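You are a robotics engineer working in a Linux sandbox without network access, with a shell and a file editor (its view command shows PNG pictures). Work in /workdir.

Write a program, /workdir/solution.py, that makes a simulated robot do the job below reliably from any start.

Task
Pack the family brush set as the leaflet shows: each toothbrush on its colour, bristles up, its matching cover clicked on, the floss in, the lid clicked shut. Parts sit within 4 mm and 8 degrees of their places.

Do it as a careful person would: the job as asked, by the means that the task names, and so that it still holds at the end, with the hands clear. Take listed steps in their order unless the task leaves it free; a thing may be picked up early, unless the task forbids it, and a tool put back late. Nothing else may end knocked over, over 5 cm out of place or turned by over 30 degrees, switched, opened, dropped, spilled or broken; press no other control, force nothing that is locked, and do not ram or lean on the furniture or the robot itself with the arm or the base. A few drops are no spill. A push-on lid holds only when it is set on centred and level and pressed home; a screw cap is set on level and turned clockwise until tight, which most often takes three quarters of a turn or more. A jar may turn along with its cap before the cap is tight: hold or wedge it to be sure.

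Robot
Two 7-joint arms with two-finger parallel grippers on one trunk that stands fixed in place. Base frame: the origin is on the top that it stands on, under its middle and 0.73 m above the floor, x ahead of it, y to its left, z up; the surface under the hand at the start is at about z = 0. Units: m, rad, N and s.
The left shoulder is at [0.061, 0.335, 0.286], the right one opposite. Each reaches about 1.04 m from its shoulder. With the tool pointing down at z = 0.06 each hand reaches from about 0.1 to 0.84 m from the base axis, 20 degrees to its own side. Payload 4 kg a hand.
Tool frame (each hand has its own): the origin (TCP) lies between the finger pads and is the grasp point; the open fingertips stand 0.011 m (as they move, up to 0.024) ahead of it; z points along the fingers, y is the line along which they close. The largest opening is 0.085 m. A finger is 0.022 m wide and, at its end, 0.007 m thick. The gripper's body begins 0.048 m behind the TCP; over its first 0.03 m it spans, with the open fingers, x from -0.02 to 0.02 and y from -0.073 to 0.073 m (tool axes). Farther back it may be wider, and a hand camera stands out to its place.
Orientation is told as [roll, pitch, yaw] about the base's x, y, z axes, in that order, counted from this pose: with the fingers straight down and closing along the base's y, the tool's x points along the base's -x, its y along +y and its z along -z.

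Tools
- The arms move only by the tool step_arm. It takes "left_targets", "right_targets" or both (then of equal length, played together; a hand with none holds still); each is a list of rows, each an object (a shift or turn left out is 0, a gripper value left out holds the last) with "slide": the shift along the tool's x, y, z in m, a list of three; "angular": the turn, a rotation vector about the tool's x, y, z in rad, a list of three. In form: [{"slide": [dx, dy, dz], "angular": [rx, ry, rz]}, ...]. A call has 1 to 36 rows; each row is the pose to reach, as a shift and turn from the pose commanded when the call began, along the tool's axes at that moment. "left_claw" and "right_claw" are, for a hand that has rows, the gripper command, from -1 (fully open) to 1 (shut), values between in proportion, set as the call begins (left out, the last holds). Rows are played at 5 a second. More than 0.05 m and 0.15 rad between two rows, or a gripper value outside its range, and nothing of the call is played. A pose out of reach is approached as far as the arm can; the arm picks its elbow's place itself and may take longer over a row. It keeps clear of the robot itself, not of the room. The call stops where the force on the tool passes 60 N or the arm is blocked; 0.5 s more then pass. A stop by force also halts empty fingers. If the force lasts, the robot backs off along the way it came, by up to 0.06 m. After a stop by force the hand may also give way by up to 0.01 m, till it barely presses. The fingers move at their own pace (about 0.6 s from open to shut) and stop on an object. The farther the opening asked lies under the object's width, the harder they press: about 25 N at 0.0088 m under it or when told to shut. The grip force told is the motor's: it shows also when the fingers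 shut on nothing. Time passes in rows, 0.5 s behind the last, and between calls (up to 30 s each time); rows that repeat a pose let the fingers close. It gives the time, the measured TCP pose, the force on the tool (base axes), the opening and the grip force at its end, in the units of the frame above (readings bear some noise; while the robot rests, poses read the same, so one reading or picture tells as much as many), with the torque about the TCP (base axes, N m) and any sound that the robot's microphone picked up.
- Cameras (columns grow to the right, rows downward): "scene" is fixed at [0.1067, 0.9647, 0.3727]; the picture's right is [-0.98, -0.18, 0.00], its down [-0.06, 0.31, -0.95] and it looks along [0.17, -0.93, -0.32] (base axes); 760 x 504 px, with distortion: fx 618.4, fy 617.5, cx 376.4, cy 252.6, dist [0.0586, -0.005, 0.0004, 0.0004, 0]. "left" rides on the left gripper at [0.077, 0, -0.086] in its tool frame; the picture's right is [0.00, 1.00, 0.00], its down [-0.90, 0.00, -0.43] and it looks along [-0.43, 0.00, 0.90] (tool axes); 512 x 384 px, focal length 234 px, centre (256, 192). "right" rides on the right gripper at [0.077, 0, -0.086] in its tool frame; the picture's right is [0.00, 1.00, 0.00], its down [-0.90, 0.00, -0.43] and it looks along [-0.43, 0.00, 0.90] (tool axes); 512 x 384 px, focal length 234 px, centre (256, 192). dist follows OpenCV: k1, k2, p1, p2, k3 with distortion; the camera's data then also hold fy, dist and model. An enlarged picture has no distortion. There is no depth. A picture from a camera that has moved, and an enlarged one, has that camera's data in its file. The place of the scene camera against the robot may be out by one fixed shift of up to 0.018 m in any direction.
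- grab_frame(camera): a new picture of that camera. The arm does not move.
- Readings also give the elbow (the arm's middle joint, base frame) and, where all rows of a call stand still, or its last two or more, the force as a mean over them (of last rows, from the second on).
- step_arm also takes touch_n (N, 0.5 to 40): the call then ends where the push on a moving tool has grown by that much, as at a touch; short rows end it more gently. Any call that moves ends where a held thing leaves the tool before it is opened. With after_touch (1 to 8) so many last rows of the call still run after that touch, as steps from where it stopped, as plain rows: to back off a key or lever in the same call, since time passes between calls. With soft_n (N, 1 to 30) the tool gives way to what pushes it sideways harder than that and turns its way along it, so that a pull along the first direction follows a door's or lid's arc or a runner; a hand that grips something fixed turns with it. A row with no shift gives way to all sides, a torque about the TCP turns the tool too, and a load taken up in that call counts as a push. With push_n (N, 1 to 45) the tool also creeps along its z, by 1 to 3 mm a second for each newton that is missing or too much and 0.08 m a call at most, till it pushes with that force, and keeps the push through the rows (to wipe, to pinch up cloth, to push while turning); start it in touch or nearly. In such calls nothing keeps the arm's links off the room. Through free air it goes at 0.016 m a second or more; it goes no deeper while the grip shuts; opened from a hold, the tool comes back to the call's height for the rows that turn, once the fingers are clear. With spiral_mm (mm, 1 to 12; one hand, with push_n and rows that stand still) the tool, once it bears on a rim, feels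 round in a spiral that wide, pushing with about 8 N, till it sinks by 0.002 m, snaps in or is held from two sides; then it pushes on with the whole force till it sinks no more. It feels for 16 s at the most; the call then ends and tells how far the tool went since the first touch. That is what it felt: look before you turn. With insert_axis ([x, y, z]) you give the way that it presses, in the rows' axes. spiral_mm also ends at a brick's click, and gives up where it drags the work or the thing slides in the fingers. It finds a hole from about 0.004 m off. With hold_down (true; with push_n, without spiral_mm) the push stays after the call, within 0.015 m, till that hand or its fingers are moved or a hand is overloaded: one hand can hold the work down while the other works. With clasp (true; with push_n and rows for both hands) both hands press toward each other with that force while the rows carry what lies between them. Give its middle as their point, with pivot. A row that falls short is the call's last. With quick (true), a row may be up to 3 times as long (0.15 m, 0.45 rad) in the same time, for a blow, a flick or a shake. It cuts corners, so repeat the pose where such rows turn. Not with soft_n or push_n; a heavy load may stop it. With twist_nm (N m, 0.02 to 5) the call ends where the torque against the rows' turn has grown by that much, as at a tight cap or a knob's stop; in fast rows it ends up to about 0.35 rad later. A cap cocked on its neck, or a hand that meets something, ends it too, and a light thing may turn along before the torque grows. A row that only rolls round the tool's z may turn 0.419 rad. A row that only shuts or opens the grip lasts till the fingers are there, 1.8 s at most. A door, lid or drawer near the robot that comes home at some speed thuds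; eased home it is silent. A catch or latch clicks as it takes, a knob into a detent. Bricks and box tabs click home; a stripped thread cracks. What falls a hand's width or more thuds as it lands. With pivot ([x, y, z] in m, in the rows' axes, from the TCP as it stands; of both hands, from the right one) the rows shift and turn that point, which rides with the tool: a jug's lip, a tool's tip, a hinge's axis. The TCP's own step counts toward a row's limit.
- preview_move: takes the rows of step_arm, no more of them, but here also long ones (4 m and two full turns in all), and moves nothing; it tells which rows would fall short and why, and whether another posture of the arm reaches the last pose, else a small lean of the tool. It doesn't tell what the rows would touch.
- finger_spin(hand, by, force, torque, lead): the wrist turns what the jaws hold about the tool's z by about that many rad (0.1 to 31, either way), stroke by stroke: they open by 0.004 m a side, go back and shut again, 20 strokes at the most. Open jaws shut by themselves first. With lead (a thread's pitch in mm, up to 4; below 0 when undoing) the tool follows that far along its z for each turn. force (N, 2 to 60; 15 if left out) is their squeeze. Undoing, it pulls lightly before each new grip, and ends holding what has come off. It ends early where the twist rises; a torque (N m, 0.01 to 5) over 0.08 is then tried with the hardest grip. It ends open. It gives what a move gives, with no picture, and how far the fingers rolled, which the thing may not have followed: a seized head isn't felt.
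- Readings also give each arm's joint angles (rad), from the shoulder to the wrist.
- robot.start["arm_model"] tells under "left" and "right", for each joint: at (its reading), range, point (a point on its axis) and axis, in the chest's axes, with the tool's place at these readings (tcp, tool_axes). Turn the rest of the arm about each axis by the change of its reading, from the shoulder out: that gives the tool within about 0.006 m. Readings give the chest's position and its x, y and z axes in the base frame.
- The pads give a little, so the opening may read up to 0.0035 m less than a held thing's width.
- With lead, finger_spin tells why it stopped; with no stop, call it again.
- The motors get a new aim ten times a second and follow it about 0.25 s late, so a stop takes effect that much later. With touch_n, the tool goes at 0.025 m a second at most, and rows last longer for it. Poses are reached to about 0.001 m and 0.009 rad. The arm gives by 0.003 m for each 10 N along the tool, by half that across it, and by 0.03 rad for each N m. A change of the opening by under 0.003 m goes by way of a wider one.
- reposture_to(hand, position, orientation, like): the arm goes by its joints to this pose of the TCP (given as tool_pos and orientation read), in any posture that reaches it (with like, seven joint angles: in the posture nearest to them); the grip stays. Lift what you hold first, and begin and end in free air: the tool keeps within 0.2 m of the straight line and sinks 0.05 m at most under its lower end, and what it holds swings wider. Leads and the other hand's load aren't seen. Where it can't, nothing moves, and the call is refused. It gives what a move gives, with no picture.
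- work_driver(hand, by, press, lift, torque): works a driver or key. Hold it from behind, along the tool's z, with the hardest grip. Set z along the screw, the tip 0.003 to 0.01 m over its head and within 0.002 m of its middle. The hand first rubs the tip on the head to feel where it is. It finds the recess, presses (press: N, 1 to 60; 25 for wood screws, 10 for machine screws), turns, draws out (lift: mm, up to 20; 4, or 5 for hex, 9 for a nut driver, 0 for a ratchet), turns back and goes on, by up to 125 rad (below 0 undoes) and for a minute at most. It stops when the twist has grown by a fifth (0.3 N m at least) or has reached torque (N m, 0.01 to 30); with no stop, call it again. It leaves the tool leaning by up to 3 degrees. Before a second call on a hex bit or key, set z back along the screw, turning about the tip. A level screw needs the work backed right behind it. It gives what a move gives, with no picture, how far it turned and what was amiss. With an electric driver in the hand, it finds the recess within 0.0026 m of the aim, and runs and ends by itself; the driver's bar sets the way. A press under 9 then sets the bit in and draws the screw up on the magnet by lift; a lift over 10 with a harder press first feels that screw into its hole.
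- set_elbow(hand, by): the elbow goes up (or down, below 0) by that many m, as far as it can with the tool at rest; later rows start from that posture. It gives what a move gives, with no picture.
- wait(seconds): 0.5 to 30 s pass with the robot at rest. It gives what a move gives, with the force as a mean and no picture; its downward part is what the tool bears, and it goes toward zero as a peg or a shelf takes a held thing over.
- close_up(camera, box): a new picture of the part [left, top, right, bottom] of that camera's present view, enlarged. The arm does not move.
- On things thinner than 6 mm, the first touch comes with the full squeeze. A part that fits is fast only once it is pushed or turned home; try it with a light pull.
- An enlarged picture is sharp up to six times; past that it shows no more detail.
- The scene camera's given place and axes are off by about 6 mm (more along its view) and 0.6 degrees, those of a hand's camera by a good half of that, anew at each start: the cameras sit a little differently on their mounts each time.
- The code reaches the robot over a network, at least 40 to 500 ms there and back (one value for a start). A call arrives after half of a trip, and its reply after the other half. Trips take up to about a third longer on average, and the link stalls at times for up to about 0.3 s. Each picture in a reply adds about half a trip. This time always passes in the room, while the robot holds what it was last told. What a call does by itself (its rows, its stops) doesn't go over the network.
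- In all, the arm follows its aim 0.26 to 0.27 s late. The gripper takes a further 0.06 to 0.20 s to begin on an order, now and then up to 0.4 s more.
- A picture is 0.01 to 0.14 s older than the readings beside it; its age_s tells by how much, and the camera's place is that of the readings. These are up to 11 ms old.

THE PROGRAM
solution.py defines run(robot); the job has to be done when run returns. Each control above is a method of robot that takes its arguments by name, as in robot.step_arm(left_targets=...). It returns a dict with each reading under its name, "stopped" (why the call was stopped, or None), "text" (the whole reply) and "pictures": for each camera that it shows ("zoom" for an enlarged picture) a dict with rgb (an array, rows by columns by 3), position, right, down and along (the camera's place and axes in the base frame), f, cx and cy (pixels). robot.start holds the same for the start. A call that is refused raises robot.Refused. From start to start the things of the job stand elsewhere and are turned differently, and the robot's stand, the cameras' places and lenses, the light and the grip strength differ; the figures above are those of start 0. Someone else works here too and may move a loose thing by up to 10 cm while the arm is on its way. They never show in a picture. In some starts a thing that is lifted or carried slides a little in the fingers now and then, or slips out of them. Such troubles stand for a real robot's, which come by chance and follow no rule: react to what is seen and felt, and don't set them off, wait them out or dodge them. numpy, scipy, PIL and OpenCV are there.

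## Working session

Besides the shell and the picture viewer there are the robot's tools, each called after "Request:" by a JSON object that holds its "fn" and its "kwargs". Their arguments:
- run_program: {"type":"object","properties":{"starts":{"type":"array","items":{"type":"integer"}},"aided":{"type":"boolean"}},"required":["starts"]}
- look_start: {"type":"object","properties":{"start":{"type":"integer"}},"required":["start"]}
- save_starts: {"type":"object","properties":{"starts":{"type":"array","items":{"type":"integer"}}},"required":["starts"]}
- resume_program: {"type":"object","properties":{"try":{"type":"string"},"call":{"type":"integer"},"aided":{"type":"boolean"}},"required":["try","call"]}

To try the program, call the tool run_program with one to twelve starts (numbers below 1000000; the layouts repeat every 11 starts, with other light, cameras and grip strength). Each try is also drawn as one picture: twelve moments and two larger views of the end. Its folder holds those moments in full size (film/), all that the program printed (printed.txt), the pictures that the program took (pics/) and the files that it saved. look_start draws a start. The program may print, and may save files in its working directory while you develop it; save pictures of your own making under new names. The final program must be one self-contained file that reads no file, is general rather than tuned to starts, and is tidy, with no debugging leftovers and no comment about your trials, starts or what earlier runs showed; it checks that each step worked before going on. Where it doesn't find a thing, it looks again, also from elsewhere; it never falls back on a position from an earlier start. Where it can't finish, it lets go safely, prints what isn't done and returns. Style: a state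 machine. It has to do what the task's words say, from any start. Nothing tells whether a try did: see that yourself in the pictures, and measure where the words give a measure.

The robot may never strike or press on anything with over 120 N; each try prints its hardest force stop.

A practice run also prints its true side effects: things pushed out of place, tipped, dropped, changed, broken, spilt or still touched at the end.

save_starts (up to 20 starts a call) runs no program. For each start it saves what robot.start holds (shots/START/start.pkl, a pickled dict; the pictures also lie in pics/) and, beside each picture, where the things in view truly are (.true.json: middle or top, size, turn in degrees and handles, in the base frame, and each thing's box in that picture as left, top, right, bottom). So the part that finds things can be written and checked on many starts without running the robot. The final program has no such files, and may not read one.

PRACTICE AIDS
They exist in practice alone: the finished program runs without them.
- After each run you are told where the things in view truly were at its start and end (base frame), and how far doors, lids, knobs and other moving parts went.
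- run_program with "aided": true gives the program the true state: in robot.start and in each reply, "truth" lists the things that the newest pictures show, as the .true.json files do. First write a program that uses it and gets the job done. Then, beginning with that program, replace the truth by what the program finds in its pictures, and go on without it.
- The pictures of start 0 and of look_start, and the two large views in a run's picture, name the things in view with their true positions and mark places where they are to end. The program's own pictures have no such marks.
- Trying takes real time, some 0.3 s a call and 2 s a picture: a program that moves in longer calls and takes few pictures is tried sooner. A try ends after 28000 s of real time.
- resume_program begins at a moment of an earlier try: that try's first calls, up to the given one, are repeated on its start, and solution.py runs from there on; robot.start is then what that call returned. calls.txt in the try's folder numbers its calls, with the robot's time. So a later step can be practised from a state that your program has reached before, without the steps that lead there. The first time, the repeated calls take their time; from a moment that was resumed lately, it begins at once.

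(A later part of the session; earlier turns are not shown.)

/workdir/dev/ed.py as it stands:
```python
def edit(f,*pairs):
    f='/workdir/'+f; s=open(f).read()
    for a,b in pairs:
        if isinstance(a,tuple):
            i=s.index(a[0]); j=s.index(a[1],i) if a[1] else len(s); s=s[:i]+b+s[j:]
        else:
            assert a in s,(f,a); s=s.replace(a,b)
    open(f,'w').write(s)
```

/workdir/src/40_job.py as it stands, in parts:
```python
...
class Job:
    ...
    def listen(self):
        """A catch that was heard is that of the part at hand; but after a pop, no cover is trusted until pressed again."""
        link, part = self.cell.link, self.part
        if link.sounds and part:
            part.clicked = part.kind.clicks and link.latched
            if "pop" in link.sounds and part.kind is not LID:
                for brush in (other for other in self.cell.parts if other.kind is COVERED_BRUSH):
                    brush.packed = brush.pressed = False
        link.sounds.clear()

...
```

```bash
cd /workdir && cat > /tmp/e.py <<'EOF'
from ed import edit
edit('src/40_job.py',
 ('''"""A catch that was heard is that of the part at hand; but after a pop, no cover is trusted until pressed again."""''',
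  '''"""A catch that was heard is that of the part at hand; if it may have let go, all covers are pressed again."""'''),
 ('''if "pop" in link.sounds and part.kind is not LID:''',
  '''if 2 * link.sounds.count("pop") >= len(link.sounds) and part.kind is not LID:'''))
EOF
./py /tmp/e.py && ./build final && awk 'length>125' solution.py; cat src/10_geometry.py src/15_models.py src/20_vision.py
```

```text
"""Packs the family brush set: brushes, head covers, floss, lid.

Lengths are in metres and angles in radians; poses are 4 x 4 matrices. The case's frame has its origin on the
table under the case's middle, x across the lanes (away from the floss pocket) and y from the heads to the tails.
A part's frame has its origin in the part's middle, x along it and z out of its top.
"""
import contextlib
import enum
import functools
import itertools
import re
from dataclasses import dataclass, replace

import cv2
import numpy as np
from scipy.optimize import linear_sum_assignment
from scipy.spatial.transform import Rotation

MM = 1e-3
X, Y, Z = np.eye(3)


class Setback(Exception):
    """A step did not work; the job goes on by looking again."""


# ---------------------------------------------------------------------------------------------------- geometry

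def shift(x=0.0, y=0.0, z=0.0):
    pose = np.eye(4)
    pose[:3, 3] = x, y, z
    return pose


def turn(vector):
    pose = np.eye(4)
    pose[:3, :3] = cv2.Rodrigues(np.asarray(vector, float))[0]
    return pose


def placed(pose, position):
    pose = pose.copy()
    pose[:3, 3] = position
    return pose


def nudged(pose, step):
    """The pose shifted by step[:3] and turned by step[3:], both along its own axes."""
    return pose @ placed(turn(step[3:]), step[:3])


def raised(pose, height):
    return shift(z=height) @ pose


def inverse(pose):
    result = np.eye(4)
    result[:3, :3] = pose[:3, :3].T
    result[:3, 3] = -pose[:3, :3].T @ pose[:3, 3]
    return result


def apply(pose, points):
    return np.asarray(points) @ pose[:3, :3].T + pose[:3, 3]


def rotation_vector(pose):
    return Rotation.from_matrix(pose[:3, :3]).as_rotvec()


def gap(first, second):
    """Distance and angle between two poses."""
    between = inverse(first) @ second
    return np.linalg.norm(between[:3, 3]), np.arccos(np.clip((np.trace(between) - 2) / 2, -1, 1))


def is_near(first, second, distance, angle):
    return bool(np.less(gap(first, second), (distance, angle)).all())


def steps_between(first, last, stride, swivel):
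    """Evenly spaced poses after the first, up to the last, that lie no farther apart than the stride and the swivel."""
    between = inverse(first) @ last
    count = int(np.ceil(max(*np.divide(gap(first, last), (stride, swivel)), 1)))
    return [nudged(first, np.r_[between[:3, 3], rotation_vector(between)] * number / count)
            for number in range(1, count)] + [last]


def unit(vector):
    return vector / np.maximum(np.linalg.norm(vector, axis=-1, keepdims=True), 1e-12)


def wrap(angle):
    return (angle + np.pi) % (2 * np.pi) - np.pi


def swing(source, target):
    """The rotation vector of the shortest turn from one direction to another."""
    axis = np.cross(source, target)
    return unit(axis) * np.arctan2(np.linalg.norm(axis), source @ target)


def heading(pose):
    return np.arctan2(pose[1, 0], pose[0, 0])


def tilt(pose):
    return np.arccos(np.clip(pose[2, 2], -1, 1))


def levelled(pose):
    return placed(turn(heading(pose) * Z), pose[:3, 3])


def squared(pose):
    """The pose, rolled about its x axis until its y or its z axis is level."""
    roll = np.arctan2(pose[2, 1], pose[2, 2])
    return pose @ turn(-wrap(4 * roll) / 4 * X)


def corners(x, y, z):
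    """The corners of a box given by three ranges in millimetres."""
    return np.array(list(itertools.product(x, y, z)), float) * MM


def lattice(x, y, z, spacing):
    axes = [np.linspace(low, high, 1 + int(np.ceil((high - low) / spacing))) for low, high in (x, y, z)]
    return np.stack(np.meshgrid(*axes), -1).reshape(-1, 3)


DOWN = np.diag([-1.0, 1.0, -1.0, 1.0])
HALF_TURN = turn(np.pi * Z)


def tool_pose(position, yaw, pitch=0.0):
    """A tool that points down; a positive pitch lifts its camera."""
    return placed(turn(yaw * Z) @ turn(pitch * Y) @ DOWN, position)


def lean_and_yaw(tool):
    lean = swing(-Z, tool[:3, 2])
    return lean, heading(turn(-lean) @ tool @ DOWN)


# ------------------------------------------------------------------------------------------- the set, as convex pieces

COLOURS = ("orange", "green", "pink", "blue")
LANES = (-27.3, 2.7, 32.7, 62.7)
FLOOR, BOARD_TOP = 13.5, 10.2
LEAFLET_SLOPE, LEAFLET_HEIGHT = 2.2, 0.28
PRINTED_UNDER, SOLID, PRINTED_ON_TOP = -1, 0, 1


@dataclass(frozen=True, eq=False)
class Piece:
    """A convex piece; the cameras look for its outline if it has a tint."""
    points: np.ndarray
    tint: str = None
    layer: int = SOLID

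    def at(self, pose):
        return Piece(apply(pose, self.points), self.tint, self.layer)


def around(middle, size):
    return middle - size / 2, middle + size / 2


def oval(x, y, z):
    angles = np.linspace(0, 2 * np.pi, 12, endpoint=False)
    return np.c_[np.mean(x) + np.ptp(x) / 2 * np.cos(angles), np.mean(y) + np.ptp(y) / 2 * np.sin(angles),
                 np.full(len(angles), z)] * MM


def rounded(x, y, z, radius):
    """A box with rounded edges."""
    core = corners(*((low + radius, high - radius) for low, high in (x, y, z)))
    fan = unit(np.array(list(itertools.product((0, 1), repeat=3))[1:], float))
    return (core[:, None] + radius * MM * np.sign(core - core.mean(0))[:, None] * fan).reshape(-1, 3)


def walls(x, y, z, thickness, tint=None):
    def sides(low, high):
        return (low, low + thickness), (high - thickness, high)

    return [Piece(corners(*plan, z), tint) for plan in (*zip(sides(*x), (y, y)), *zip((x, x), sides(*y)))]


def case_shape(colours):
    pieces = walls((-89, 89), (-106, 106), (FLOOR, 28), 5)
    for lane, colour in zip(LANES, colours):
        pieces += [Piece(corners(around(lane, 22), y, (FLOOR,)), colour, PRINTED_UNDER)
                   for y in ((-94.2, -54), (-8.2, 49.9))]
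        pieces += [Piece(corners(around(lane, 8), (-84, -65), (FLOOR, 20))),
                   Piece(corners(around(lane, 8), (92, 96), (FLOOR, 28)))]
        for y in ((-28, -20), (62, 70)):
            pieces += [Piece(corners(around(lane + side, 3), y, (FLOOR, 31.5))) for side in (-8, 8)]
            pieces.append(Piece(corners(around(lane, 19), y, (FLOOR, 20))))
    return pieces


CASE_FLOOR = [Piece(corners((-89, 89), (-106, 106), (FLOOR - 0.2,)), "maroon"),
              *(Piece(corners(around(lane, 22), (-54, 96), (FLOOR - 0.1,)), "white") for lane in LANES),
              *walls((-78, -45), (-27, 27), (FLOOR, 18), 5, "white")]
BOARD = corners((-105, 175), (-400, 400), (0, BOARD_TOP))
FIXTURES = [BOARD, corners((-89, 89), (-106, 106), (BOARD_TOP, FLOOR)), corners((-78, -45), (-27, 27), (FLOOR, 19.5)),
            *(corners(around(x, 18), around(y, 18), (BOARD_TOP, 19)) for x in (-88, 88) for y in (-105, 105)),
            *(corners((-79, 109), around(y, 10), (BOARD_TOP, 23)) for y in (226, 316))]

# Along the handle: place, width, underside, top.
HANDLE = ((-63, 5.2, -4.3, 1.0), (-52, 5.4, -4.2, 1.3), (-35, 9.7, -4.8, 2.4), (-22, 12.2, -5.2, 2.5),
          (-10, 12.3, -5.4, 2.3), (22, 10.6, -5.4, 2.3), (55, 12.1, -5.5, 2.6), (75, 9.7, -4.8, 1.6), (90.7, 7.3, -4.5, 0.9))
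HEAD_MIDDLE = -76.6


def handle_shape(colour):
    rings = [oval((low, high), around(0, width), place)[:, ::-1] for place, width, low, high in HANDLE]
    thumb_pad = np.r_[corners((-0.3, 29.3), around(0, 3.4), (2.1,)), corners((8, 21), around(0, 5.6), (2.1,))]
    return [*(Piece(np.r_[first, second], colour) for first, second in zip(rings, rings[1:])),
            Piece(thumb_pad, "white", PRINTED_ON_TOP)]


def brush_shape(colour):
    pieces = handle_shape(colour)
    pieces.append(Piece(rounded(around(HEAD_MIDDLE, 27.2), around(0, 10.8), (-4.6, -0.5), 1.5), "white"))
    for number in range(-2, 3):
        tuft = corners(around(HEAD_MIDDLE + 4.52 * number, 3.5), around(0, 8.4), (-0.5, 4.5))
        pieces.append(Piece(tuft, "white" if number % 2 else colour))
    return pieces


def cover_shape(colour):
    length = around(0, 36)
    return [Piece(rounded(length, around(0, 19), (3.75, 6.75), 1.4), colour),
            Piece(corners(length, around(0, 19), (-1.2, 3.75)), colour),
            *(Piece(corners(length, around(side, 2.4), (-6.75, 0)), colour) for side in (-8.3, 8.3)),
            *(Piece(oval(around(x, 2), around(0, 2), 6.75), "ink", PRINTED_ON_TOP) for x in (-8, 0, 8))]


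def floss_shape():
    letters = (corners(around(-15, 2.6), (-6.6, 5.4), (9,)), corners(around(-8.8, 2.6), (-6.6, 6.4), (9,)),
               oval(around(-1.5, 8.4), (-6.6, 2.5), 9))
    return [Piece(rounded(around(0, 48), around(0, 28), around(0, 18), 3.7), "white"),
            *(Piece(letter, "ink", PRINTED_ON_TOP) for letter in letters)]


def lid_shape():
    """The lid is clear, so the cameras see it by its handle, whose middle is the origin of its frame."""
    return [Piece(rounded(around(0, 69.5), around(0, 15.6), (-9.5, 6.85), 3.7), "maroon")]

# ------------------------------------------------------------------------------------------------------ vision

# For each tint: its range of hues in degrees, its least saturation in shade and in light, and its least brightness.
HUES = {"orange": ((8, 33), (0.8, 0.5), 25), "green": ((68, 175), (0.42, 0.42), 12), "pink": ((305, 364), (0.33, 0.33), 35),
        "blue": ((205, 255), (0.35, 0.35), 20), "maroon": ((-18, 27), (0.22, 0.22), 30)}
TINTS = (*HUES, "white", "ink")
TINT_NUMBER = {None: 0} | {tint: number + 1 for number, tint in enumerate(TINTS)}
# Whether a tint may be lost against a backdrop; under the clear lid, orange and pink look much like maroon.
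ALIKE = np.array([[tint == backdrop or tint == "maroon" and backdrop in ("orange", "pink") for backdrop in TINT_NUMBER]
                  for tint in TINT_NUMBER])

CREAM = np.array([195.0, 185.0, 162.0])
FREE = np.array([0.02, 0.02, 0.01, 0.6, 0.6, 0.6])
NEARLY_LEVEL = np.array([0.02, 0.02, 0.01, 0.002, 0.05, 0.6])
LEVEL = np.array([0.02, 0.02, 0.01, 1e-4, 1e-4, 0.6])
SLIDING = np.array([0.02, 0.02, 1e-4, 1e-4, 1e-4, 0.3])
HELD = np.array([0.0004, 0.0004, 0.0003, 0.002, 0.004, 0.004])
SLID = np.array([0.0015, 0.0004, 0.005, 0.002, 0.1, 0.004])
MOUNT_ERROR = np.array([0.004, 0.004, 0.004, 0.006, 0.006, 0.006])
WIDE_SEARCH, NARROW_SEARCH = (8, 6, 4, 3, 2), (3, 2, 1.5, 1.5)


def sample(image, pixels):
    pixels = pixels.astype(np.float32)
    return cv2.remap(image, pixels[..., 0], pixels[..., 1], cv2.INTER_LINEAR, borderMode=cv2.BORDER_REPLICATE)


def fill(image, polygon, value):
    cv2.fillConvexPoly(image, np.round(np.clip(polygon, -2e4, 2e4) * 16).astype(np.int32), value, shift=4)


def hull(pixels):
    return cv2.convexHull(pixels.astype(np.float32), returnPoints=False)[:, 0]


def finger_pieces(opening):
    inner, tip = opening / 2 / MM - 0.3, fingertip(opening) / MM + 0.7
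    finger = [corners((-12, 12), (inner, inner + 8.5), (tip - 39, tip)),
              corners((-12, 12), (inner + 4, inner + 15), (tip - 39, tip - 8)),
              np.r_[corners((-19, 19), (inner, inner + 30), (tip - 50, tip - 36)), corners((-20, 20), (12, 62), (-62,))],
              corners((-22, 36), (0, 45), (-75, -62))]
    return [points * (1, side, 1) for points in finger for side in (-1, 1)]


class Picture:
    """A hand camera's picture, with what is known to hide things in it or to lie behind them."""

    def __init__(self, shot, arm, scenery=()):
        self.arm, self.raw = arm, shot["rgb"]
        axes = Rotation.from_matrix(np.c_[shot["right"], shot["down"], shot["along"]])
        self.nominal = placed(turn(axes.as_rotvec()), shot["position"])
        self.focal, self.centre = shot["f"], np.array([shot["cx"], shot["cy"]]) - 0.5
        self.tool, self.opening = self.nominal @ inverse(CAMERA_ON_TOOL), arm.opening
        self.allow_for(scenery)

    def allow_for(self, scenery):
        """Balances the colours, and notes for each pixel the height and tint of the known thing that shows there."""
        self.rgb = (self.raw * self.arm.gains).astype(np.float32)
        self.likeness = functools.lru_cache(maxsize=None)(self.rate)
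        self.tops, self.backdrop = (np.zeros(self.rgb.shape[:2], kind) for kind in (np.float32, np.uint8))
        for piece in sorted(scenery, key=lambda piece: piece.points[:, 2].max()):
            self.draw(piece.points, piece.points[:, 2].max(), piece.tint)
        for points in finger_pieces(self.opening):
            self.draw(apply(self.tool, points), 1.0, None)
        self.tops[[0, 1, -2, -1]] = self.tops[:, [0, 1, -2, -1]] = 1.0

    @property
    def camera(self):
        return self.nominal @ self.arm.mount

    def pixels(self, points):
        """Where points, given in the camera's frame, show."""
        return self.centre + self.focal * points[..., :2] / np.maximum(points[..., 2:], 0.005)

    def project(self, points):
        return self.pixels(apply(inverse(self.camera), points))

    def ground(self, pixels, height):
        camera = self.camera
        rays = np.c_[(pixels - self.centre) / self.focal, np.ones(len(pixels))] @ camera[:3, :3].T
        return camera[:3, 3] + rays * (height - camera[2, 3]) / np.minimum(rays[:, 2:], -0.05)

    def draw(self, points, top, tint):
        pixels = self.project(points)
        polygon = pixels[hull(pixels)]
        fill(self.tops, polygon, float(top))
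        fill(self.backdrop, polygon, TINT_NUMBER[tint])

    def rate(self, tint):
        """How much each pixel looks like the tint, from 0 to 1. White and ink are judged against their surroundings."""
        smooth = cv2.GaussianBlur(self.rgb, (0, 0), 0.6)
        hue, saturation, brightness = cv2.split(cv2.cvtColor(smooth, cv2.COLOR_RGB2HSV))

        def contrast(image, operation, size):
            size = int(size * self.focal / self.camera[2, 3]) | 1
            return (image + 25) / (cv2.morphologyEx(image, operation, np.ones((size, size), np.uint8)) + 25)

        if tint == "white":
            # Shaded sides take on the colour of the board, the more so the warmer the light.
            bare, greenness = self.tops == 0, smooth @ (-0.5, 1, -0.5) / (brightness + 10)
            cast = bare * np.clip(np.median(saturation[bare]) - 0.42, 0, 0.15) if bare.any() else 0
            margins = [(contrast(smooth.min(2), cv2.MORPH_OPEN, 0.04) - 1.4) / 0.3, (0.065 - greenness) / 0.06,
                       (np.interp(brightness, (80, 190), (0.33, 0.22)) + cast - saturation) / 0.2]
        elif tint == "ink":
            margins = [(0.75 - contrast(smooth, cv2.MORPH_CLOSE, 0.006).min(2)) / 0.3]
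        else:
            (low, high), least, dimmest = HUES[tint]
            margins = [((high - low) / 2 - np.abs((hue - (low + high) / 2 + 180) % 360 - 180)) / 12,
                       (saturation - np.interp(brightness, (40, 200), least)) / 0.2, (brightness - dimmest) / 20]
        return np.clip(0.5 + np.min(margins, 0), 0, 1).astype(np.float32)

    def news(self, tint):
        """The likeness to the tint, wherever no known thing accounts for it."""
        known = cv2.dilate(ALIKE[TINT_NUMBER[tint], self.backdrop].astype(np.uint8), np.ones((5, 5), np.uint8))
        return self.likeness(tint) * ((self.tops < 1) & (known == 0))

    def filling(self, tint, points):
        """How much the picture looks like the tint at those of the points that nothing is known to hide."""
        pixels = self.project(points[None])
        return sample(self.likeness(tint), pixels)[sample(self.tops, pixels) < points[:, 2] + 0.003]

    def stencil(self, points, middle, cell):
        """Weights on a level grid about the middle: positive in the points' silhouette, negative in a band around it."""
        polygon = (self.ground(self.project(middle + points), middle[2]) - middle)[:, :2] / cell
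        band = int(np.ceil(0.004 / cell))
        half = int(np.abs(polygon).max()) + band + 2
        inside = np.zeros((2 * half + 1,) * 2, np.float32)
        fill(inside, polygon[hull(polygon)] + half, 1.0)
        outside = cv2.dilate(inside, np.ones((2 * band + 1,) * 2, np.uint8)) - inside
        return inside / inside.sum() - outside / outside.sum()

    def outline(self, shape, pose, spacing):
        """Points on the shape's visible outlines, with their outward directions in the picture and their tints."""
        view = inverse(self.camera) @ pose
        facing = view[:3, 2] @ unit(view[:3, 3]) < -0.2
        pieces = sorted((piece for piece in shape if facing or piece.layer != PRINTED_ON_TOP),
                        key=lambda piece: (piece.layer, -np.linalg.norm(apply(view, piece.points.mean(0)))))
        drawn, found = np.full(self.tops.shape, len(pieces), np.uint8), []
        tints = np.array([TINT_NUMBER[piece.tint] for piece in pieces] + [0])
        for number, piece in enumerate(pieces):
            pixels = self.pixels(apply(view, piece.points))
            ring = hull(pixels)
            fill(drawn, pixels[ring], number)
            if piece.tint:
                following = np.roll(ring, -1)
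                sides = pixels[following] - pixels[ring]
                lengths = np.linalg.norm(sides, axis=1)
                along = np.arange(spacing / 2, lengths.sum(), spacing)
                side = np.searchsorted(np.cumsum(lengths), along)
                share = ((np.cumsum(lengths)[side] - along) / lengths[side])[:, None]
                found.append(np.c_[share * piece.points[ring[side]] + (1 - share) * piece.points[following[side]],
                                   unit(sides[side])[:, ::-1] * (1, -1), np.full(len(side), number)])
        points, normals, numbers = np.split(np.concatenate(found), (3, 5), axis=1)
        numbers, pixels = numbers[:, 0].astype(int), self.pixels(apply(view, points))
        inner, outer = (tuple(np.clip(np.round(pixels + step * normals).astype(int)[:, ::-1], 0,
                                      np.subtract(drawn.shape, 1)).T) for step in (-1.0, 2.0))
        tint, height = tints[numbers], apply(pose, points)[:, 2] + 0.003
        keep = ((drawn[inner] == numbers) & (tints[drawn[outer]] != tint)
                & ((drawn[outer] < numbers) | (drawn[outer] == len(pieces)) & ~ALIKE[tint, self.backdrop[outer]])
                & (np.maximum(self.tops[inner], self.tops[outer]) < height))
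        return points[keep], normals[keep], tint[keep]


def matches(pictures, tint, box, lean, middle, reach, rises=(0.0,)):
    """Poses about the middle in which the leaning box covers the tint and has none around it, the best score first."""
    length = np.ptp(box[:, 0])
    cell = max(length / 60, reach / 160, 0.0012)
    steps = np.arange(-reach, reach, cell)
    plane = np.stack(np.broadcast_arrays(steps, steps[:, None], 0.0), -1)
    news, poses, scores = [picture.news(tint) for picture in pictures], [], []
    for centre in (middle + rise * Z for rise in rises):
        maps = [sample(image, picture.project(centre + plane)) for image, picture in zip(news, pictures)]
        for yaw in np.arange(0, np.pi, min(0.012 / length, 0.26)):
            attitude = turn(yaw * Z) @ turn(lean)
            poses.append(placed(attitude, centre) @ shift(*-box.mean(0)))
            stencils = [picture.stencil(apply(attitude, box - box.mean(0)), centre, cell) for picture in pictures]
            scores.append(np.mean([cv2.filter2D(image, -1, stencil, borderType=cv2.BORDER_CONSTANT)
                                   for image, stencil in zip(maps, stencils)], 0))
    best, choice = np.max(scores, 0), np.argmax(scores, 0)
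    peaks = np.argwhere((best == cv2.dilate(best, np.ones((int(0.04 / cell) | 1,) * 2, np.uint8))) & (best > 0.15))
    return sorted(((best[peak], shift(*plane[peak]) @ poses[choice[peak]]) for peak in map(tuple, peaks)),
                  key=lambda match: -match[0])


class Edges:
    """The outline of a shape, paired with the nearest edges of the same tint in one picture."""

    def __init__(self, picture, shape, pose, reach):
        self.picture = picture
        self.pixel = max(apply(inverse(picture.camera), pose[:3, 3])[2], 0.05) / picture.focal
        points, normals, tints = picture.outline(shape, pose, max(1.2 * MM / self.pixel, 3))
        pixels = picture.project(apply(pose, points))
        steps = np.arange(-np.ceil(reach / self.pixel) - 1, np.ceil(reach / self.pixel) + 2)
        offsets = np.full(len(points), np.inf)
        for tint, number in TINT_NUMBER.items():
            if (chosen := tints == number).any():
                lines = pixels[chosen, None] + steps[:, None] * normals[chosen, None]
                profile = sample(picture.likeness(tint), lines)
                before, after = profile[:, :-1], profile[:, 1:]
                leaves = (before > 0.5) & (after <= 0.5) & (sample(picture.tops, lines)[:, 1:] < 0.5)
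                places = np.where(leaves, steps[:-1] + (before - 0.5) / np.maximum(before - after, 1e-6), np.inf)
                offsets[chosen] = places[np.arange(len(places)), np.abs(places).argmin(1)]
        found = np.isfinite(offsets)
        self.sought, self.points, self.normals = len(points), points[found], normals[found]
        self.pixels = self.sharpened(pixels[found] + offsets[found, None] * self.normals)

    def sharpened(self, pixels):
        """Moves each edge to where the colour is halfway between its two sides."""
        if not len(pixels):
            return pixels
        profile = sample(self.picture.rgb, pixels[:, None] + np.arange(-2.5, 3)[:, None] * self.normals[:, None])
        contrast = profile[:, 0] - profile[:, -1]
        inside = np.einsum("nsc,nc->ns", profile - profile[:, -1:], contrast) / ((contrast ** 2).sum(1)[:, None] + 1)
        return pixels + np.clip(np.clip(inside, 0, 1).sum(1) - 3, -1.5, 1.5)[:, None] * self.normals

    def misses(self, pose, mount=None):
        camera = self.picture.camera if mount is None else self.picture.nominal @ mount
        pixels = self.picture.pixels(apply(inverse(camera) @ pose, self.points))
        return ((pixels - self.pixels) * self.normals).sum(1) * self.pixel


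def solve(misses, step, spread, noise):
    """Robust least squares; the step is expected to be zero within its spread."""
    for _ in range(2):
        miss = misses(step)
        slopes = np.stack([(misses(step + 1e-5 * axis) - miss) / 1e-5 for axis in np.eye(len(step))], 1)
        change = np.zeros(len(step))
        for _ in range(3):
            weighted = slopes.T / (noise ** 2 + 4 * (miss + slopes @ change) ** 2)
            change = -np.linalg.solve(weighted @ slopes + np.diag(spread ** -2), weighted @ miss + step / spread ** 2)
        step = step + change
    return step


@dataclass
class Fit:
    """A pose, and how many of the outline points that were sought for it lie on an edge."""
    pose: np.ndarray
    hits: int
    sought: int

    @property
    def share(self):
        return self.hits / max(self.sought, 20)

    @property
    def merit(self):
        return self.hits - (self.sought - self.hits)


def fit(pictures, shape, guess, spread=FREE, reaches=WIDE_SEARCH + NARROW_SEARCH, axes=None):
    """Moves the shape from the guess until its outlines lie on the pictures' edges.

    The spread tells how far it is likely to be off along and about its own axes, or those of another pose.
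    """
    axes = guess if axes is None else axes
    offset, step, edges = inverse(axes) @ guess, np.zeros(6), []
    for reach in reaches:
        edges = [Edges(picture, shape, nudged(axes, step) @ offset, reach * MM) for picture in pictures]
        step = solve(lambda step: np.concatenate([each.misses(nudged(axes, step) @ offset) for each in edges]),
                     step, spread, reach * MM / 2)
    pose = nudged(axes, step) @ offset
    return Fit(pose, sum(int((np.abs(each.misses(pose)) < max(0.7 * MM, 1.5 * each.pixel)).sum()) for each in edges),
               sum(each.sought for each in edges))


def best_fit(pictures, shape, guesses, spread=FREE, variations=()):
    """The best fit from the guesses or their variations; exactly level, unless the pictures speak against that."""
    def best(poses, reaches):
        return sorted((fit(pictures, shape, pose, spread, reaches) for pose in poses), key=lambda each: -each.merit)

    rough = best([*guesses, *(pose @ flip for pose in guesses for flip in variations[:3])], WIDE_SEARCH)
    found = best([each.pose for each in rough[:3]], NARROW_SEARCH)[0]
    for _ in range(4 if variations else 0):
        rival = best([found.pose @ variation for variation in variations], (4, *NARROW_SEARCH))[0]
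        if rival.merit < found.merit + 0.03 * found.sought:
            break
        found = rival
    if tilt(found.pose) < 0.25:
        level = fit(pictures, shape, levelled(found.pose), LEVEL, NARROW_SEARCH)
        if level.share > found.share - 0.05:
            return level
    return found


def calibrate(pictures, shape, case):
    """The camera's true place on its mount and the case's pose, from pictures of the case; also the share of hits."""
    alone = np.array([0.01, 0.01, 0.005, 0.02, 0.02, 0.1])
    edges = [Edges(picture, shape, fit([picture], shape, case, alone, (14, 10) + WIDE_SEARCH + NARROW_SEARCH).pose, MM)
             for picture in pictures]

    def misses(step):
        return np.concatenate([each.misses(nudged(case, step[:6]), nudged(np.eye(4), step[6:])) for each in edges])

    step = np.zeros(12)
    for noise in (20, 8, 4):
        step = solve(misses, step, np.r_[0.02, 0.02, 0.001, 1e-4, 1e-4, 0.2, MOUNT_ERROR], noise * MM)
    share = (np.abs(misses(step)) < MM).sum() / max(sum(each.sought for each in edges), 1)
    return nudged(np.eye(4), step[6:]), nudged(case, step[:6]), share


def white_balance(pictures, case):
    """The gains that give the cream between the lanes' patches its true colour."""
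    spots = apply(case, [[(lane * MM + x, y, FLOOR * MM) for x in (-0.005, 0.005) for y in (-0.048, -0.042)]
                         for lane in LANES])
    seen = np.concatenate([sample(picture.raw, picture.project(spots)).reshape(-1, 3) for picture in pictures])
    return CREAM / np.maximum(np.median(seen, 0), 40)


def find_case(picture):
    """How well the case's pattern of patches matches in a wide picture, its pose there and the lanes' colours."""
    cell, half = 0.003, 42
    xs, ys = np.arange(-0.05, 0.75, cell), np.arange(-0.75, 0.75, cell)
    pixels = picture.project(np.stack(np.broadcast_arrays(xs, ys[:, None], FLOOR * MM), -1))
    coloured = sample(np.max([picture.likeness(colour) for colour in COLOURS], 0) * (picture.tops < 1), pixels)
    patches = [piece.points for piece in case_shape(COLOURS) if piece.tint]
    best = (-1, None)
    for yaw in np.radians(np.arange(0, 360, 5)):
        pattern = np.zeros((2 * half + 1,) * 2, np.float32)
        for patch in patches:
            polygon = apply(turn(yaw * Z), patch)[:, :2] / cell + half
            fill(pattern, polygon[hull(polygon)], 1.0)
        match = cv2.matchTemplate(coloured, pattern - 0.3, cv2.TM_CCORR) / (0.7 * pattern.sum())
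        _, score, _, (column, row) = cv2.minMaxLoc(match)
        if score > best[0]:
            best = score, shift(xs[column + half], ys[row + half]) @ turn(yaw * Z)
    spots = picture.project(apply(best[1], [[(lane * MM, y * MM, FLOOR * MM) for y in range(0, 45, 4)] for lane in LANES]))
    votes = np.array([sample(picture.likeness(colour), spots).mean(1) for colour in COLOURS])
    return *best, [COLOURS[number] for number in linear_sum_assignment(-votes.T)[1]]


def find_leaflet(pictures, case):
    """Heights over the relief's cells: behind the board, a steep ramp starts wherever the table is hidden."""
    cell = 4
    xs, ys = (origin + np.arange(0, size, cell) * MM for origin, size in zip(Relief.ORIGIN, Relief.SIZE))
    points = np.stack(np.broadcast_arrays(xs[:, None], ys, 0.0), -1)
    beyond = apply(inverse(case), points)[..., 0] - BOARD[:, 0].max()
    hidden = np.zeros(beyond.shape, bool)
    for picture in pictures:
        pixels = picture.project(points)
        red, green, _ = cv2.split(sample(picture.rgb, pixels) + 8)
        warmth, seen = np.log(red / green), (sample(picture.tops, pixels) < 0.5) & (beyond > 0.008)
        if (near := seen & (beyond < 0.03)).any():
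            warm = cv2.medianBlur((seen & (warmth > np.median(warmth[near]) + 0.15)).astype(np.uint8), 3)
            hidden |= cv2.morphologyEx(warm, cv2.MORPH_OPEN, np.ones((5, 21), np.uint8)) > 0
    ramp = np.minimum(np.cumsum(np.maximum.accumulate(hidden, 0), 0) * cell * MM * LEAFLET_SLOPE, LEAFLET_HEIGHT)
    return cv2.resize(ramp.astype(np.float32), Relief.SIZE[::-1])
```

```bash
cd /workdir && cat src/35_parts.py src/38_cell.py
```

```text
# ------------------------------------------------------------------------------------------ parts and their grips

TIP_AND_PALM = ((0, 0, 0.023), (0, 0, -0.05))


@dataclass(frozen=True, eq=False)
class Grip:
    """The tool's pose in a part's frame, the part's width between the pads, and how much the grip is disliked."""
    tool: np.ndarray
    width: float
    cost: float

    def leaves_room_for(self, other):
        """Whether two hands with these grips lie far enough apart along the part, at the fingertips and at the palm."""
        tips, palms = apply(self.tool, TIP_AND_PALM)[:, 0] - apply(other.tool, TIP_AND_PALM)[:, 0]
        return abs(tips) > 0.032 and np.sign(tips) * palms > 0.06


def packing_grips(sides, places, depths, pitches):
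    """Grips from above; a side is the tool's yaw, the width and a cost. Earlier places and depths are preferred."""
    return [Grip(tool_pose((place * MM, 0, (11 * abs(np.sin(pitch)) - depth) * MM), yaw, pitch)
                 @ shift(z=-fingertip(width * MM)), width * MM, cost + 0.2 * first + 0.3 * second + 2 * abs(pitch))
            for yaw, width, cost in sides for first, place in enumerate(places) for second, depth in enumerate(depths)
            for pitch in {sign * pitch for pitch in pitches for sign in (-1, 1)}]


def turning_grips(box):
    """Grips from all round, with which a part can be turned over or taken from a tight spot."""
    grips = []
    for side, pitch in itertools.product((0 * Z, Z, Z / 2, -Z / 2, X / 2, -X / 2), np.radians(np.arange(-180, 180, 15))):
        tool = turn(np.pi * side) @ tool_pose((0, 0, 0), 0, pitch)
        width, pad = np.ptp(box @ tool[:3, 1]), apply(inverse(tool), box * (1 - 0.3 * np.abs(tool[:3, 2])))[:, 2].min()
        for (depth, cost), aside in itertools.product(((4, 0.5), (1.5, 0.7), (-1, 1.2), (-3.5, 2.0)), (0, 6, -6)):
            if depth - pad / MM > 2.5:
                grips.append(Grip(tool @ shift(aside * MM, 0, depth * MM - fingertip(width)), width,
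                                  cost + 0.15 * abs(aside)))
    return grips


def rolling_grips():
    """Grips on a brush that lies on either side or on its bristles."""
    return [replace(grip, tool=shift(z=-1.5 * MM) @ turn(quarters * np.pi / 2 * X) @ grip.tool)
            for quarters, width in ((1, 8), (2, 12), (3, 8))
            for grip in packing_grips(across(width), (50, -15, 38, 62, -25), (4, 2, 0), (0, 0.3, 0.6))]


def across(width, cost=0.0):
    return [(0.0, width, 0.0), (np.pi, width, cost)]


def lengthwise(length, cost=0.0):
    return [(np.pi / 2, length, cost), (-np.pi / 2, length, cost)]


@dataclass(frozen=True, eq=False)
class Kind:
    """What parts of one kind have in common."""
    solids: list
    patch: np.ndarray   # the box in which it shows its tint
    height: float       # of that box, while the part lies about
    leans: list         # how it may lie, apart from half turns
    grips: list         # with which it is packed
    entry: float        # how far above its seat it may first touch something
    top: tuple          # where along it, and how high above its middle, fingertips can press on it
    force: float        # with which it is seated
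    turning: tuple = ()  # grips with which it is turned over by setting it down
    rolling: tuple = ()  # grips with which it is turned over by passing it to the other hand
    clicks: bool = False
    symmetric: bool = False

    def points(self):
        box = self.solids[0]
        return lattice(*zip(box.min(0), box.max(0)), 0.008)

    @property
    def variations(self):
        """Moves that change its silhouette little: half turns first, then quarter rolls and, if it is long, shifts."""
        middle = self.patch.mean(0)
        turns = [shift(*middle) @ turn(np.pi * axis) @ shift(*-middle) for axis in (X, Y, Z, X / 2, -X / 2)]
        shifts = (-0.02, -0.01, 0.01, 0.02) if np.ptp(self.patch[:, 0]) > 0.1 else ()
        return turns + [each @ shift(x) for each in (np.eye(4), *turns[:3]) for x in shifts]

    @property
    def presses(self):
        return packing_grips(across(0), self.top[:1], (-self.top[1],), (0, 0.1, 0.2, 0.3))


COVER_BOX, FLOSS_BOX, LID_HANDLE = (corners(*(around(0, side) for side in size))
                                    for size in ((36, 19, 13.5), (48, 28, 18), (70, 16, 14)))
COVER_ON_BRUSH = shift(HEAD_MIDDLE * MM, 0, 1.6 * MM)
ROLLS = [roll * X for roll in np.radians((0, 35, -35, 90))]
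TUMBLES = ROLLS + [pitch * Y for pitch in np.radians((30, -30, 90))]

BRUSH = Kind([corners((-90, 91), around(0, 12.6), (-5.5, 2.7)), corners((-90, -63), around(0, 12.6), around(0, 11))],
             corners((-63, 91), around(0, 9), (-4, 2)), 0.024, ROLLS,
             packing_grips(across(12, 0.6), (5, 16, -5, 27, 38, 50, -16, 62), (8, 6, 4, 2.5), np.arange(0, 0.8, 0.15)),
             entry=0.013, top=(14, 2.3), force=6, rolling=rolling_grips())
COVERED_BRUSH = replace(BRUSH, solids=[*BRUSH.solids, apply(COVER_ON_BRUSH, COVER_BOX)],
                        patch=corners((-95, 91), around(0, 11), (-4, 2)), top=(HEAD_MIDDLE, 8.35))
COVER = Kind([COVER_BOX], COVER_BOX, 0.017, TUMBLES,
             packing_grips(lengthwise(36), (0,), (-2.5,), (0, 0.1, 0.2)),   # between two covers, a finger would jam
             entry=0.011, top=(0, 6.75), force=20, turning=turning_grips(COVER_BOX), clicks=True, symmetric=True)
FLOSS = Kind([FLOSS_BOX], FLOSS_BOX * 0.93, 0.019, TUMBLES,
             packing_grips(across(28) + lengthwise(48, 0.3), (0,), (2, -0.5), (0, 0.15, 0.3)),
             entry=0.008, top=(0, 9), force=6, turning=turning_grips(FLOSS_BOX))
LID = Kind([corners(around(0, 209), around(0, 175), (-36, -7)), LID_HANDLE], LID_HANDLE * 0.93, 0.046, ROLLS[:1],
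           packing_grips(across(16), (0,), (5,), (0, 0.1, 0.2, 0.3)),
           entry=0.02, top=(0, 6.85), force=20, clicks=True, symmetric=True)


@dataclass(eq=False)
class Part:
    name: str
    kind: Kind
    tint: str
    shape: list
    seat: np.ndarray            # in the case's frame
    brush: "Part" = None        # the brush that a cover belongs on
    pose: np.ndarray = None     # where it was last seen, if it is believed to be there still
    hint: np.ndarray = None     # where to look for it first otherwise
    missing: bool = False
    trapped: bool = False       # no grip has reached it where it lies
    pressed: bool = False       # with the fingertips, since it was last put down
    clicked: bool = False
    packed: bool = False
    attempts: int = 0
    tried: tuple = ()           # the arms that have gone for it, each with the pose of its tool

    @property
    def outline(self):
        return np.concatenate([piece.points for piece in self.shape])

    def lose(self, hint):
        self.pose, self.hint, self.packed = None, hint, False

    def times_tried(self, arm, tool):
        return sum(other is arm and is_near(earlier, tool, 0.01, 0.4) for other, earlier in self.tried)

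    def put_on(self, cover):
        """From now on, this brush and its cover are one part."""
        self.name, self.kind = f"covered {self.name}", COVERED_BRUSH
        self.shape = handle_shape(self.tint) + [piece.at(COVER_ON_BRUSH) for piece in cover.shape]

    def ways_round(self, pose):
        return [pose, pose @ HALF_TURN] if self.kind.symmetric else [pose]

    def fills(self, pictures, pose):
        """Whether its outline, in this pose, is mostly filled with its tint."""
        patch = self.kind.patch
        points = apply(pose, lattice(*zip(patch.min(0), patch.max(0)), 0.004))
        seen = np.concatenate([picture.filling(self.tint, points) for picture in pictures])
        return seen.sum() > 0.45 * len(seen)

    def locate(self, pictures, spot, reach, guesses):
        """Fits its shape, from the guesses and from the poses near the spot that suit its silhouette best."""
        kind = self.kind
        suited = sorted((match for lean in kind.leans
                         for match in matches(pictures, self.tint, kind.patch, lean, spot, reach, (-0.01, 0.0, 0.01))[:1]),
                        key=lambda match: -match[0])
        if not (guesses := [*guesses, *(pose for _, pose in suited[:4])]):
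            return None
        if kind is LID:
            return best_fit(pictures, self.shape, guesses, NEARLY_LEVEL)
        return best_fit(pictures, self.shape, guesses, FREE, kind.variations)


def packing_list(colours):
    """The parts in the leaflet's order."""
    def seat(x, y, z, yaw=np.pi / 2):
        return shift(x * MM, y * MM, z * MM) @ turn(yaw * Z)

    brushes = [Part(f"{colour} brush", BRUSH, colour, brush_shape(colour), seat(lane, -0.6, 25.5))
               for lane, colour in zip(LANES, colours)]
    covers = [Part(f"{brush.tint} cover", COVER, brush.tint, cover_shape(brush.tint), brush.seat @ COVER_ON_BRUSH, brush)
              for brush in brushes]
    return [*brushes, *covers, Part("floss", FLOSS, "white", floss_shape(), seat(-61.7, 0, 22.5, -np.pi / 2)),
            Part("lid", LID, "maroon", lid_shape(), seat(0, 0, 48.8))]


# ---------------------------------------------------------------------------------- the work cell: going and looking

PARKING, OPEN_AIR = (0.24, 0.69), (0.42, 0.15)
POSTS = ((96, 150), (56, 600))      # widths and heights; higher up, the arms keep clear of the robot by themselves
OPEN_MIDDLE = np.array([0.36, 0.0, 0.0])
GOOD_FIT, FAIR_FIT = 0.7, 0.55     # a fair fit will do where it agrees with what was expected
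SEAT_SHIFT, SEAT_DISTANCE, SEAT_ANGLE = 0.0024, 0.0032, np.radians(6)
SWEEPS = ([(0.33, y, np.pi) for y in (0.45, 0.15, -0.15, -0.45)],
          [(0.24, y, np.copysign(2.2, y)) for y in (-0.5, -0.2, 0.0, 0.25, 0.55)])
PART_VIEWS = ((0.045, 0.0), (-0.035, 0.065), (-0.035, -0.065))
CASE_VIEWS = ((-0.1, 0.0), (-0.04, 0.08), (-0.04, -0.08))


class Cell:
    """What is known of the table, and the two arms, of which one is out at a time."""

    def __init__(self, robot):
        self.link = Link(robot)
        self.arms = [Arm(self.link, "left"), Arm(self.link, "right")]
        self.arm = None
        self.case_shape, self.parts, self.leaflet = [], [], None

    def relief(self, without=None):
        solids = [oval(around(0, width), around(0, width), height) + (*foot[:2], 0) for width, height in POSTS
                  for foot in (np.zeros(3), *(arm.shoulder for arm in self.arms))]
        if self.leaflet is None:
            return Relief(solids, np.float32(LEAFLET_HEIGHT))
        fixed = FIXTURES + [piece.points for piece in self.case_shape]
        solids += [apply(self.arm.case, points) for points in fixed]
        solids += [apply(part.pose, points) for part in self.parts if part.pose is not None and part is not without
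                   for points in part.kind.solids]
        return Relief(solids, self.leaflet)

    def scenery(self, without=None):
        pieces = [] if without is self else [piece.at(self.arm.case) for piece in CASE_FLOOR + self.case_shape]
        return pieces + [piece.at(part.pose) for part in self.parts if part.pose is not None and part is not without
                         for piece in part.shape]

    def unwind(self, arm):
        """Lifts the hand clear and parks the arm by way of its joints, in two stages if need be."""
        here, parked, between = arm.pose, arm.idle_pose(*PARKING), arm.idle_pose(*OPEN_AIR)
        ways_up = [arm.way([raised(here, max(SAFE_HEIGHT - here[2, 3], 0))]), arm.way([raised(here, 0.015), between])]
        with contextlib.suppress(Setback):
            arm.follow(next(filter(arm.reaches, ways_up), ways_up[0]))
        try:
            arm.reposture(parked)
        except Setback:
            arm.reposture(between)
            arm.reposture(parked)

    def park(self, arm):
        try:
            self.travel(arm, arm.idle_pose(*PARKING), WIDE_OPEN)
        except Setback:
            self.unwind(arm)

    def use(self, arm):
        for other in self.arms:
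            if other is not arm and self.arm in (other, None):
                self.park(other)
        self.arm = arm

    def routes(self, arm, goal, height):
        """Stations on the way to the goal at this height: straight there, or over the open middle of the table."""
        here = arm.pose
        start, end = (raised(pose, max(height - pose[2, 3], 0)) for pose in (here, goal))
        hub = (0.3, (here[1, 3] + goal[1, 3]) / 2, height)
        return [start, end, goal], [start, placed(here, hub), placed(goal, hub), end, goal]

    def can_reach(self, arm, first, *further):
        """Makes this arm the one that is out, and tells whether its own preview finds a way through the poses."""
        self.use(arm)
        return any(arm.reaches(arm.way([*route, *further])) for route in self.routes(arm, first, 0.16))

    def travel(self, arm, goal, opening=None, load=None):
        """Goes to the goal by the lowest free way; the load is the held part's points in the tool's frame."""
        if arm.askew:
            self.link.call("set_elbow", hand=arm.name, by=0.2)
        if arm.askew and load is None:
            with contextlib.suppress(Setback):
                self.unwind(arm)
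        relief, here = self.relief(), arm.pose
        widest = max(arm.opening, opening or 0)
        lowest = max(min(here[2, 3], goal[2, 3]), 0.085 if load is None else 0)
        for height in np.arange(lowest, 0.4, 0.015):
            for route in self.routes(arm, goal, height):
                rows = arm.way(route, 0.04 if load is None else 0.025)
                between = [row for row in rows if not any(np.allclose(row[:2], pose[:2]) for pose in (here, goal))]
                if all(relief.passes(row, widest, load) for row in between) and arm.reaches(rows):
                    return arm.follow(rows, opening)
        arm.dead_ends.append(goal)
        raise Setback(f"the {arm.name} arm has no free way")

    def sweep(self, number):
        """Wide pictures of the whole table."""
        pictures = []
        for x, y, yaw in SWEEPS[number % len(SWEEPS)]:
            self.use(self.arms[y <= 0])
            self.travel(self.arm, tool_pose((x, y, SAFE_HEIGHT), yaw, 0.15), WIDE_OPEN)
            pictures.append(self.arm.picture())
        return pictures

    def viewpoints(self, target, height, offsets, arms, yaws):
        """The arm and the poses, all turned alike, that put a camera above the target by these offsets."""
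        relief = self.relief()
        for aside in (0.0, 0.05, 0.1):
            above, options = target + aside * unit(OPEN_MIDDLE - target * (1, 1, 0)), []
            for arm, yaw, pitch in itertools.product(arms, yaws, (0.17, 0.0, 0.35)):
                ahead = height * np.tan(pitch - 0.17)
                tools = [tool_pose(above + apply(turn(yaw * Z), (x + ahead, y, height)), yaw, pitch)
                         @ shift(*-CAMERA_ON_TOOL[:3, 3]) for x, y in offsets]
                cost = (max(map(arm.strain, tools)) + 0.2 * abs(arm.twist(tools[0]) - arm.twist(arm.pose))
                        + 2 * abs(pitch - 0.17) + 1.5 * (arm is not self.arm)
                        + 10 * max((target - above) @ tools[0][:3, 0], 0))
                if np.isfinite(cost) and not any(map(arm.shuns, tools)):
                    options.append((cost, arm, tools))
            for _, arm, tools in sorted(options, key=lambda option: option[0]):
                tools.sort(key=lambda tool: gap(arm.pose, tool)[0])
                if all(relief.passes(raised(tool, -0.01), WIDE_OPEN) for tool in tools) and self.can_reach(arm, *tools):
                    return arm, tools
        return None, []

    def views(self, target, height, offsets, subject=None, without=None, arms=None, yaws=None):
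        """Takes a picture from each viewpoint in turn."""
        yaws = np.radians(np.arange(0, 360, 20)) if yaws is None else yaws
        arm, tools = self.viewpoints(target, height, offsets, arms or self.arms, yaws)
        for tool in tools:
            self.travel(arm, tool, WIDE_OPEN)
            yield arm.picture(self.scenery(without), subject)

    def calibrate(self, arm):
        """Finds how the arm's camera sits on its mount, and the case as that camera sees it."""
        patches = corners((-50, 85), (-105, 62), (FLOOR,))
        middle, subject = apply(arm.case, patches.mean(0)), apply(arm.case, patches)
        facing = np.pi + arm.bearing(tool_pose(middle, 0))
        pictures = []
        for swivel, height, offsets in ((-1.9, 0.25, [(0, 0.11), (0, -0.11)]), (0, 0.19, [(0, 0)]),
                                        (1.9, 0.22, [(0, 0.1), (0, -0.1)])):
            yaws = facing + swivel + np.array([-0.3, 0, 0.3])
            pictures += self.views(middle, height, offsets, subject, self, [arm], yaws)
        for pitch in (-0.25, 0.6):
            tool = tool_pose(middle, facing + 1.2, pitch) @ inverse(CAMERA_ON_TOOL @ shift(0, 0.06, 0.24))
            if np.isfinite(arm.strain(tool)) and self.relief().passes(tool, WIDE_OPEN) and arm.reaches(arm.way([tool])):
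                self.travel(arm, tool)
                pictures.append(arm.picture(self.scenery(self), subject))
        if len(pictures) < 3:
            raise Setback(f"the {arm.name} camera has too few views of the case")
        mount, case, share = calibrate(pictures, self.case_shape, arm.case)
        if share < 0.8:
            raise Setback(f"the {arm.name} camera's pictures of the case do not agree")
        arm.mount, arm.case = mount, case
        arm.gains = white_balance(pictures, case)

    def candidates(self, part, pictures):
        """Spots at which wide pictures may show the part, the likeliest first; the leaflet's print counts for little."""
        kind, relief, board, found = part.kind, self.relief(), BOARD[:, :2], []
        leaflet = cv2.dilate(self.leaflet, np.ones((31, 31), np.uint8))
        for picture in pictures:
            picture.allow_for(self.scenery(part))
            foot = np.r_[picture.camera[:2, 3], kind.height]
            for score, pose in matches([picture], part.tint, kind.patch, kind.leans[0], foot, 0.4):
                spot, on_board = pose[:3, 3], apply(inverse(self.arm.case), pose[:3, 3])[:2]
                astray = np.linalg.norm(on_board - np.clip(on_board, board.min(0), board.max(0)))
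                doubt = astray + 0.5 * np.linalg.norm(spot - foot) + 0.25 * (leaflet[relief.cells(spot)] > 0.01)
                if astray < 0.19 and relief.clearance(spot[None]) > -0.04:
                    found.append((doubt - score, spot))
        return [spot for _, spot in sorted(found, key=lambda pair: pair[0])]

    def is_sunken(self, points):
        """Whether the points reach into the table or the board, as those of a solid thing cannot."""
        local = apply(inverse(self.arm.case), points)
        on_board = (np.abs(local - BOARD.mean(0)) < np.ptp(BOARD, axis=0) / 2 - 0.005)[:, :2].all(1)
        return (local[:, 2] - on_board * BOARD_TOP * MM).min() < -0.004

    def examine(self, part, spot, guesses=(), may_move_on=True):
        """The part's pose from three close views of the spot, or None; seen at their edge, it is examined anew."""
        spot, length = np.r_[spot[:2], part.kind.height], np.ptp(part.kind.patch[:, 0])
        reach = 0.6 * length + 0.025
        subject = spot + oval(around(0, 2 * reach / MM), around(0, 2 * reach / MM), 0)
        pictures = list(self.views(spot, 0.15 + 0.6 * length, PART_VIEWS, subject, part))
        # In its own seat, a part may not stand out from the case's colours.
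        seats = [seat for seat in [self.seat(part, self.arm)] if np.linalg.norm(seat[:3, 3] - spot) < reach]
        found = part.locate(pictures, spot, reach, [*guesses, *seats]) if pictures else None
        if found and may_move_on and found.share > 0.45 and np.linalg.norm(found.pose[:2, 3] - spot[:2]) > 0.032:
            return self.examine(part, found.pose[:3, 3], may_move_on=False)
        if found is None or self.is_sunken(apply(found.pose, part.outline)) or not part.fills(pictures, found.pose):
            return None
        expected = any(is_near(found.pose, guess, SEAT_DISTANCE, SEAT_ANGLE) for guess in guesses)
        return found.pose if found.share > (FAIR_FIT if expected else GOOD_FIT) else None

    def seat(self, part, arm):
        """Where the part belongs; for a cover, that goes by where its brush lies."""
        if part.brush and part.brush.packed:
            height = (arm.case @ part.brush.seat)[2, 3]
            return levelled(placed(part.brush.pose, (*part.brush.pose[:2, 3], height))) @ COVER_ON_BRUSH
        return arm.case @ part.seat

    def offset(self, part):
        """The part's pose in the frame of its seat."""
        return min((inverse(seat) @ part.pose for seat in part.ways_round(self.seat(part, self.arm))),
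                   key=lambda offset: abs(heading(offset)))

    def is_over_seat(self, part):
        """Whether the part lies in its place as seen from above, and so does a cover that is on it."""
        offset, marks = self.offset(part), np.outer((0, part.kind.top[0] * MM), X)
        shifts = np.linalg.norm((apply(offset, marks) - marks)[:, :2], axis=1)
        return shifts.max() < SEAT_SHIFT and abs(heading(offset)) < SEAT_ANGLE

    def note(self, part, pose):
        """Notes where the part has been seen, and whether that counts as packed."""
        part.pose = pose
        part.packed = (self.is_over_seat(part) and is_near(np.eye(4), self.offset(part), SEAT_DISTANCE, SEAT_ANGLE)
                       and part.clicked == part.kind.clicks)

    def needs_only_a_push(self, part):
        return part.clicked or self.is_over_seat(part) and tilt(self.offset(part)) < 0.8 and not part.pressed

    def parts_near(self, spot, distance):
        """The parts that are known to lie close to the spot, the nearest first."""
        gaps = {part: np.linalg.norm((apply(part.pose, part.kind.points) - spot)[:, :2], axis=1).min()
                for part in self.parts if part.pose is not None}
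        return sorted((part for part in gaps if gaps[part] < distance), key=gaps.get)

    @property
    def lid(self):
        return self.parts[-1]

    @property
    def is_covered(self):
        """Whether the lid is known to lie on the case, wholly or in part."""
        return self.lid.pose is not None and (
            np.abs(apply(inverse(self.arm.case) @ self.lid.pose, LID.points)[:, :2]) < (0.08, 0.097)).all(1).any()

    def join_covers(self):
        for cover in [part for part in self.parts if part.brush and part.clicked]:
            cover.brush.put_on(cover)
            self.parts.remove(cover)
```

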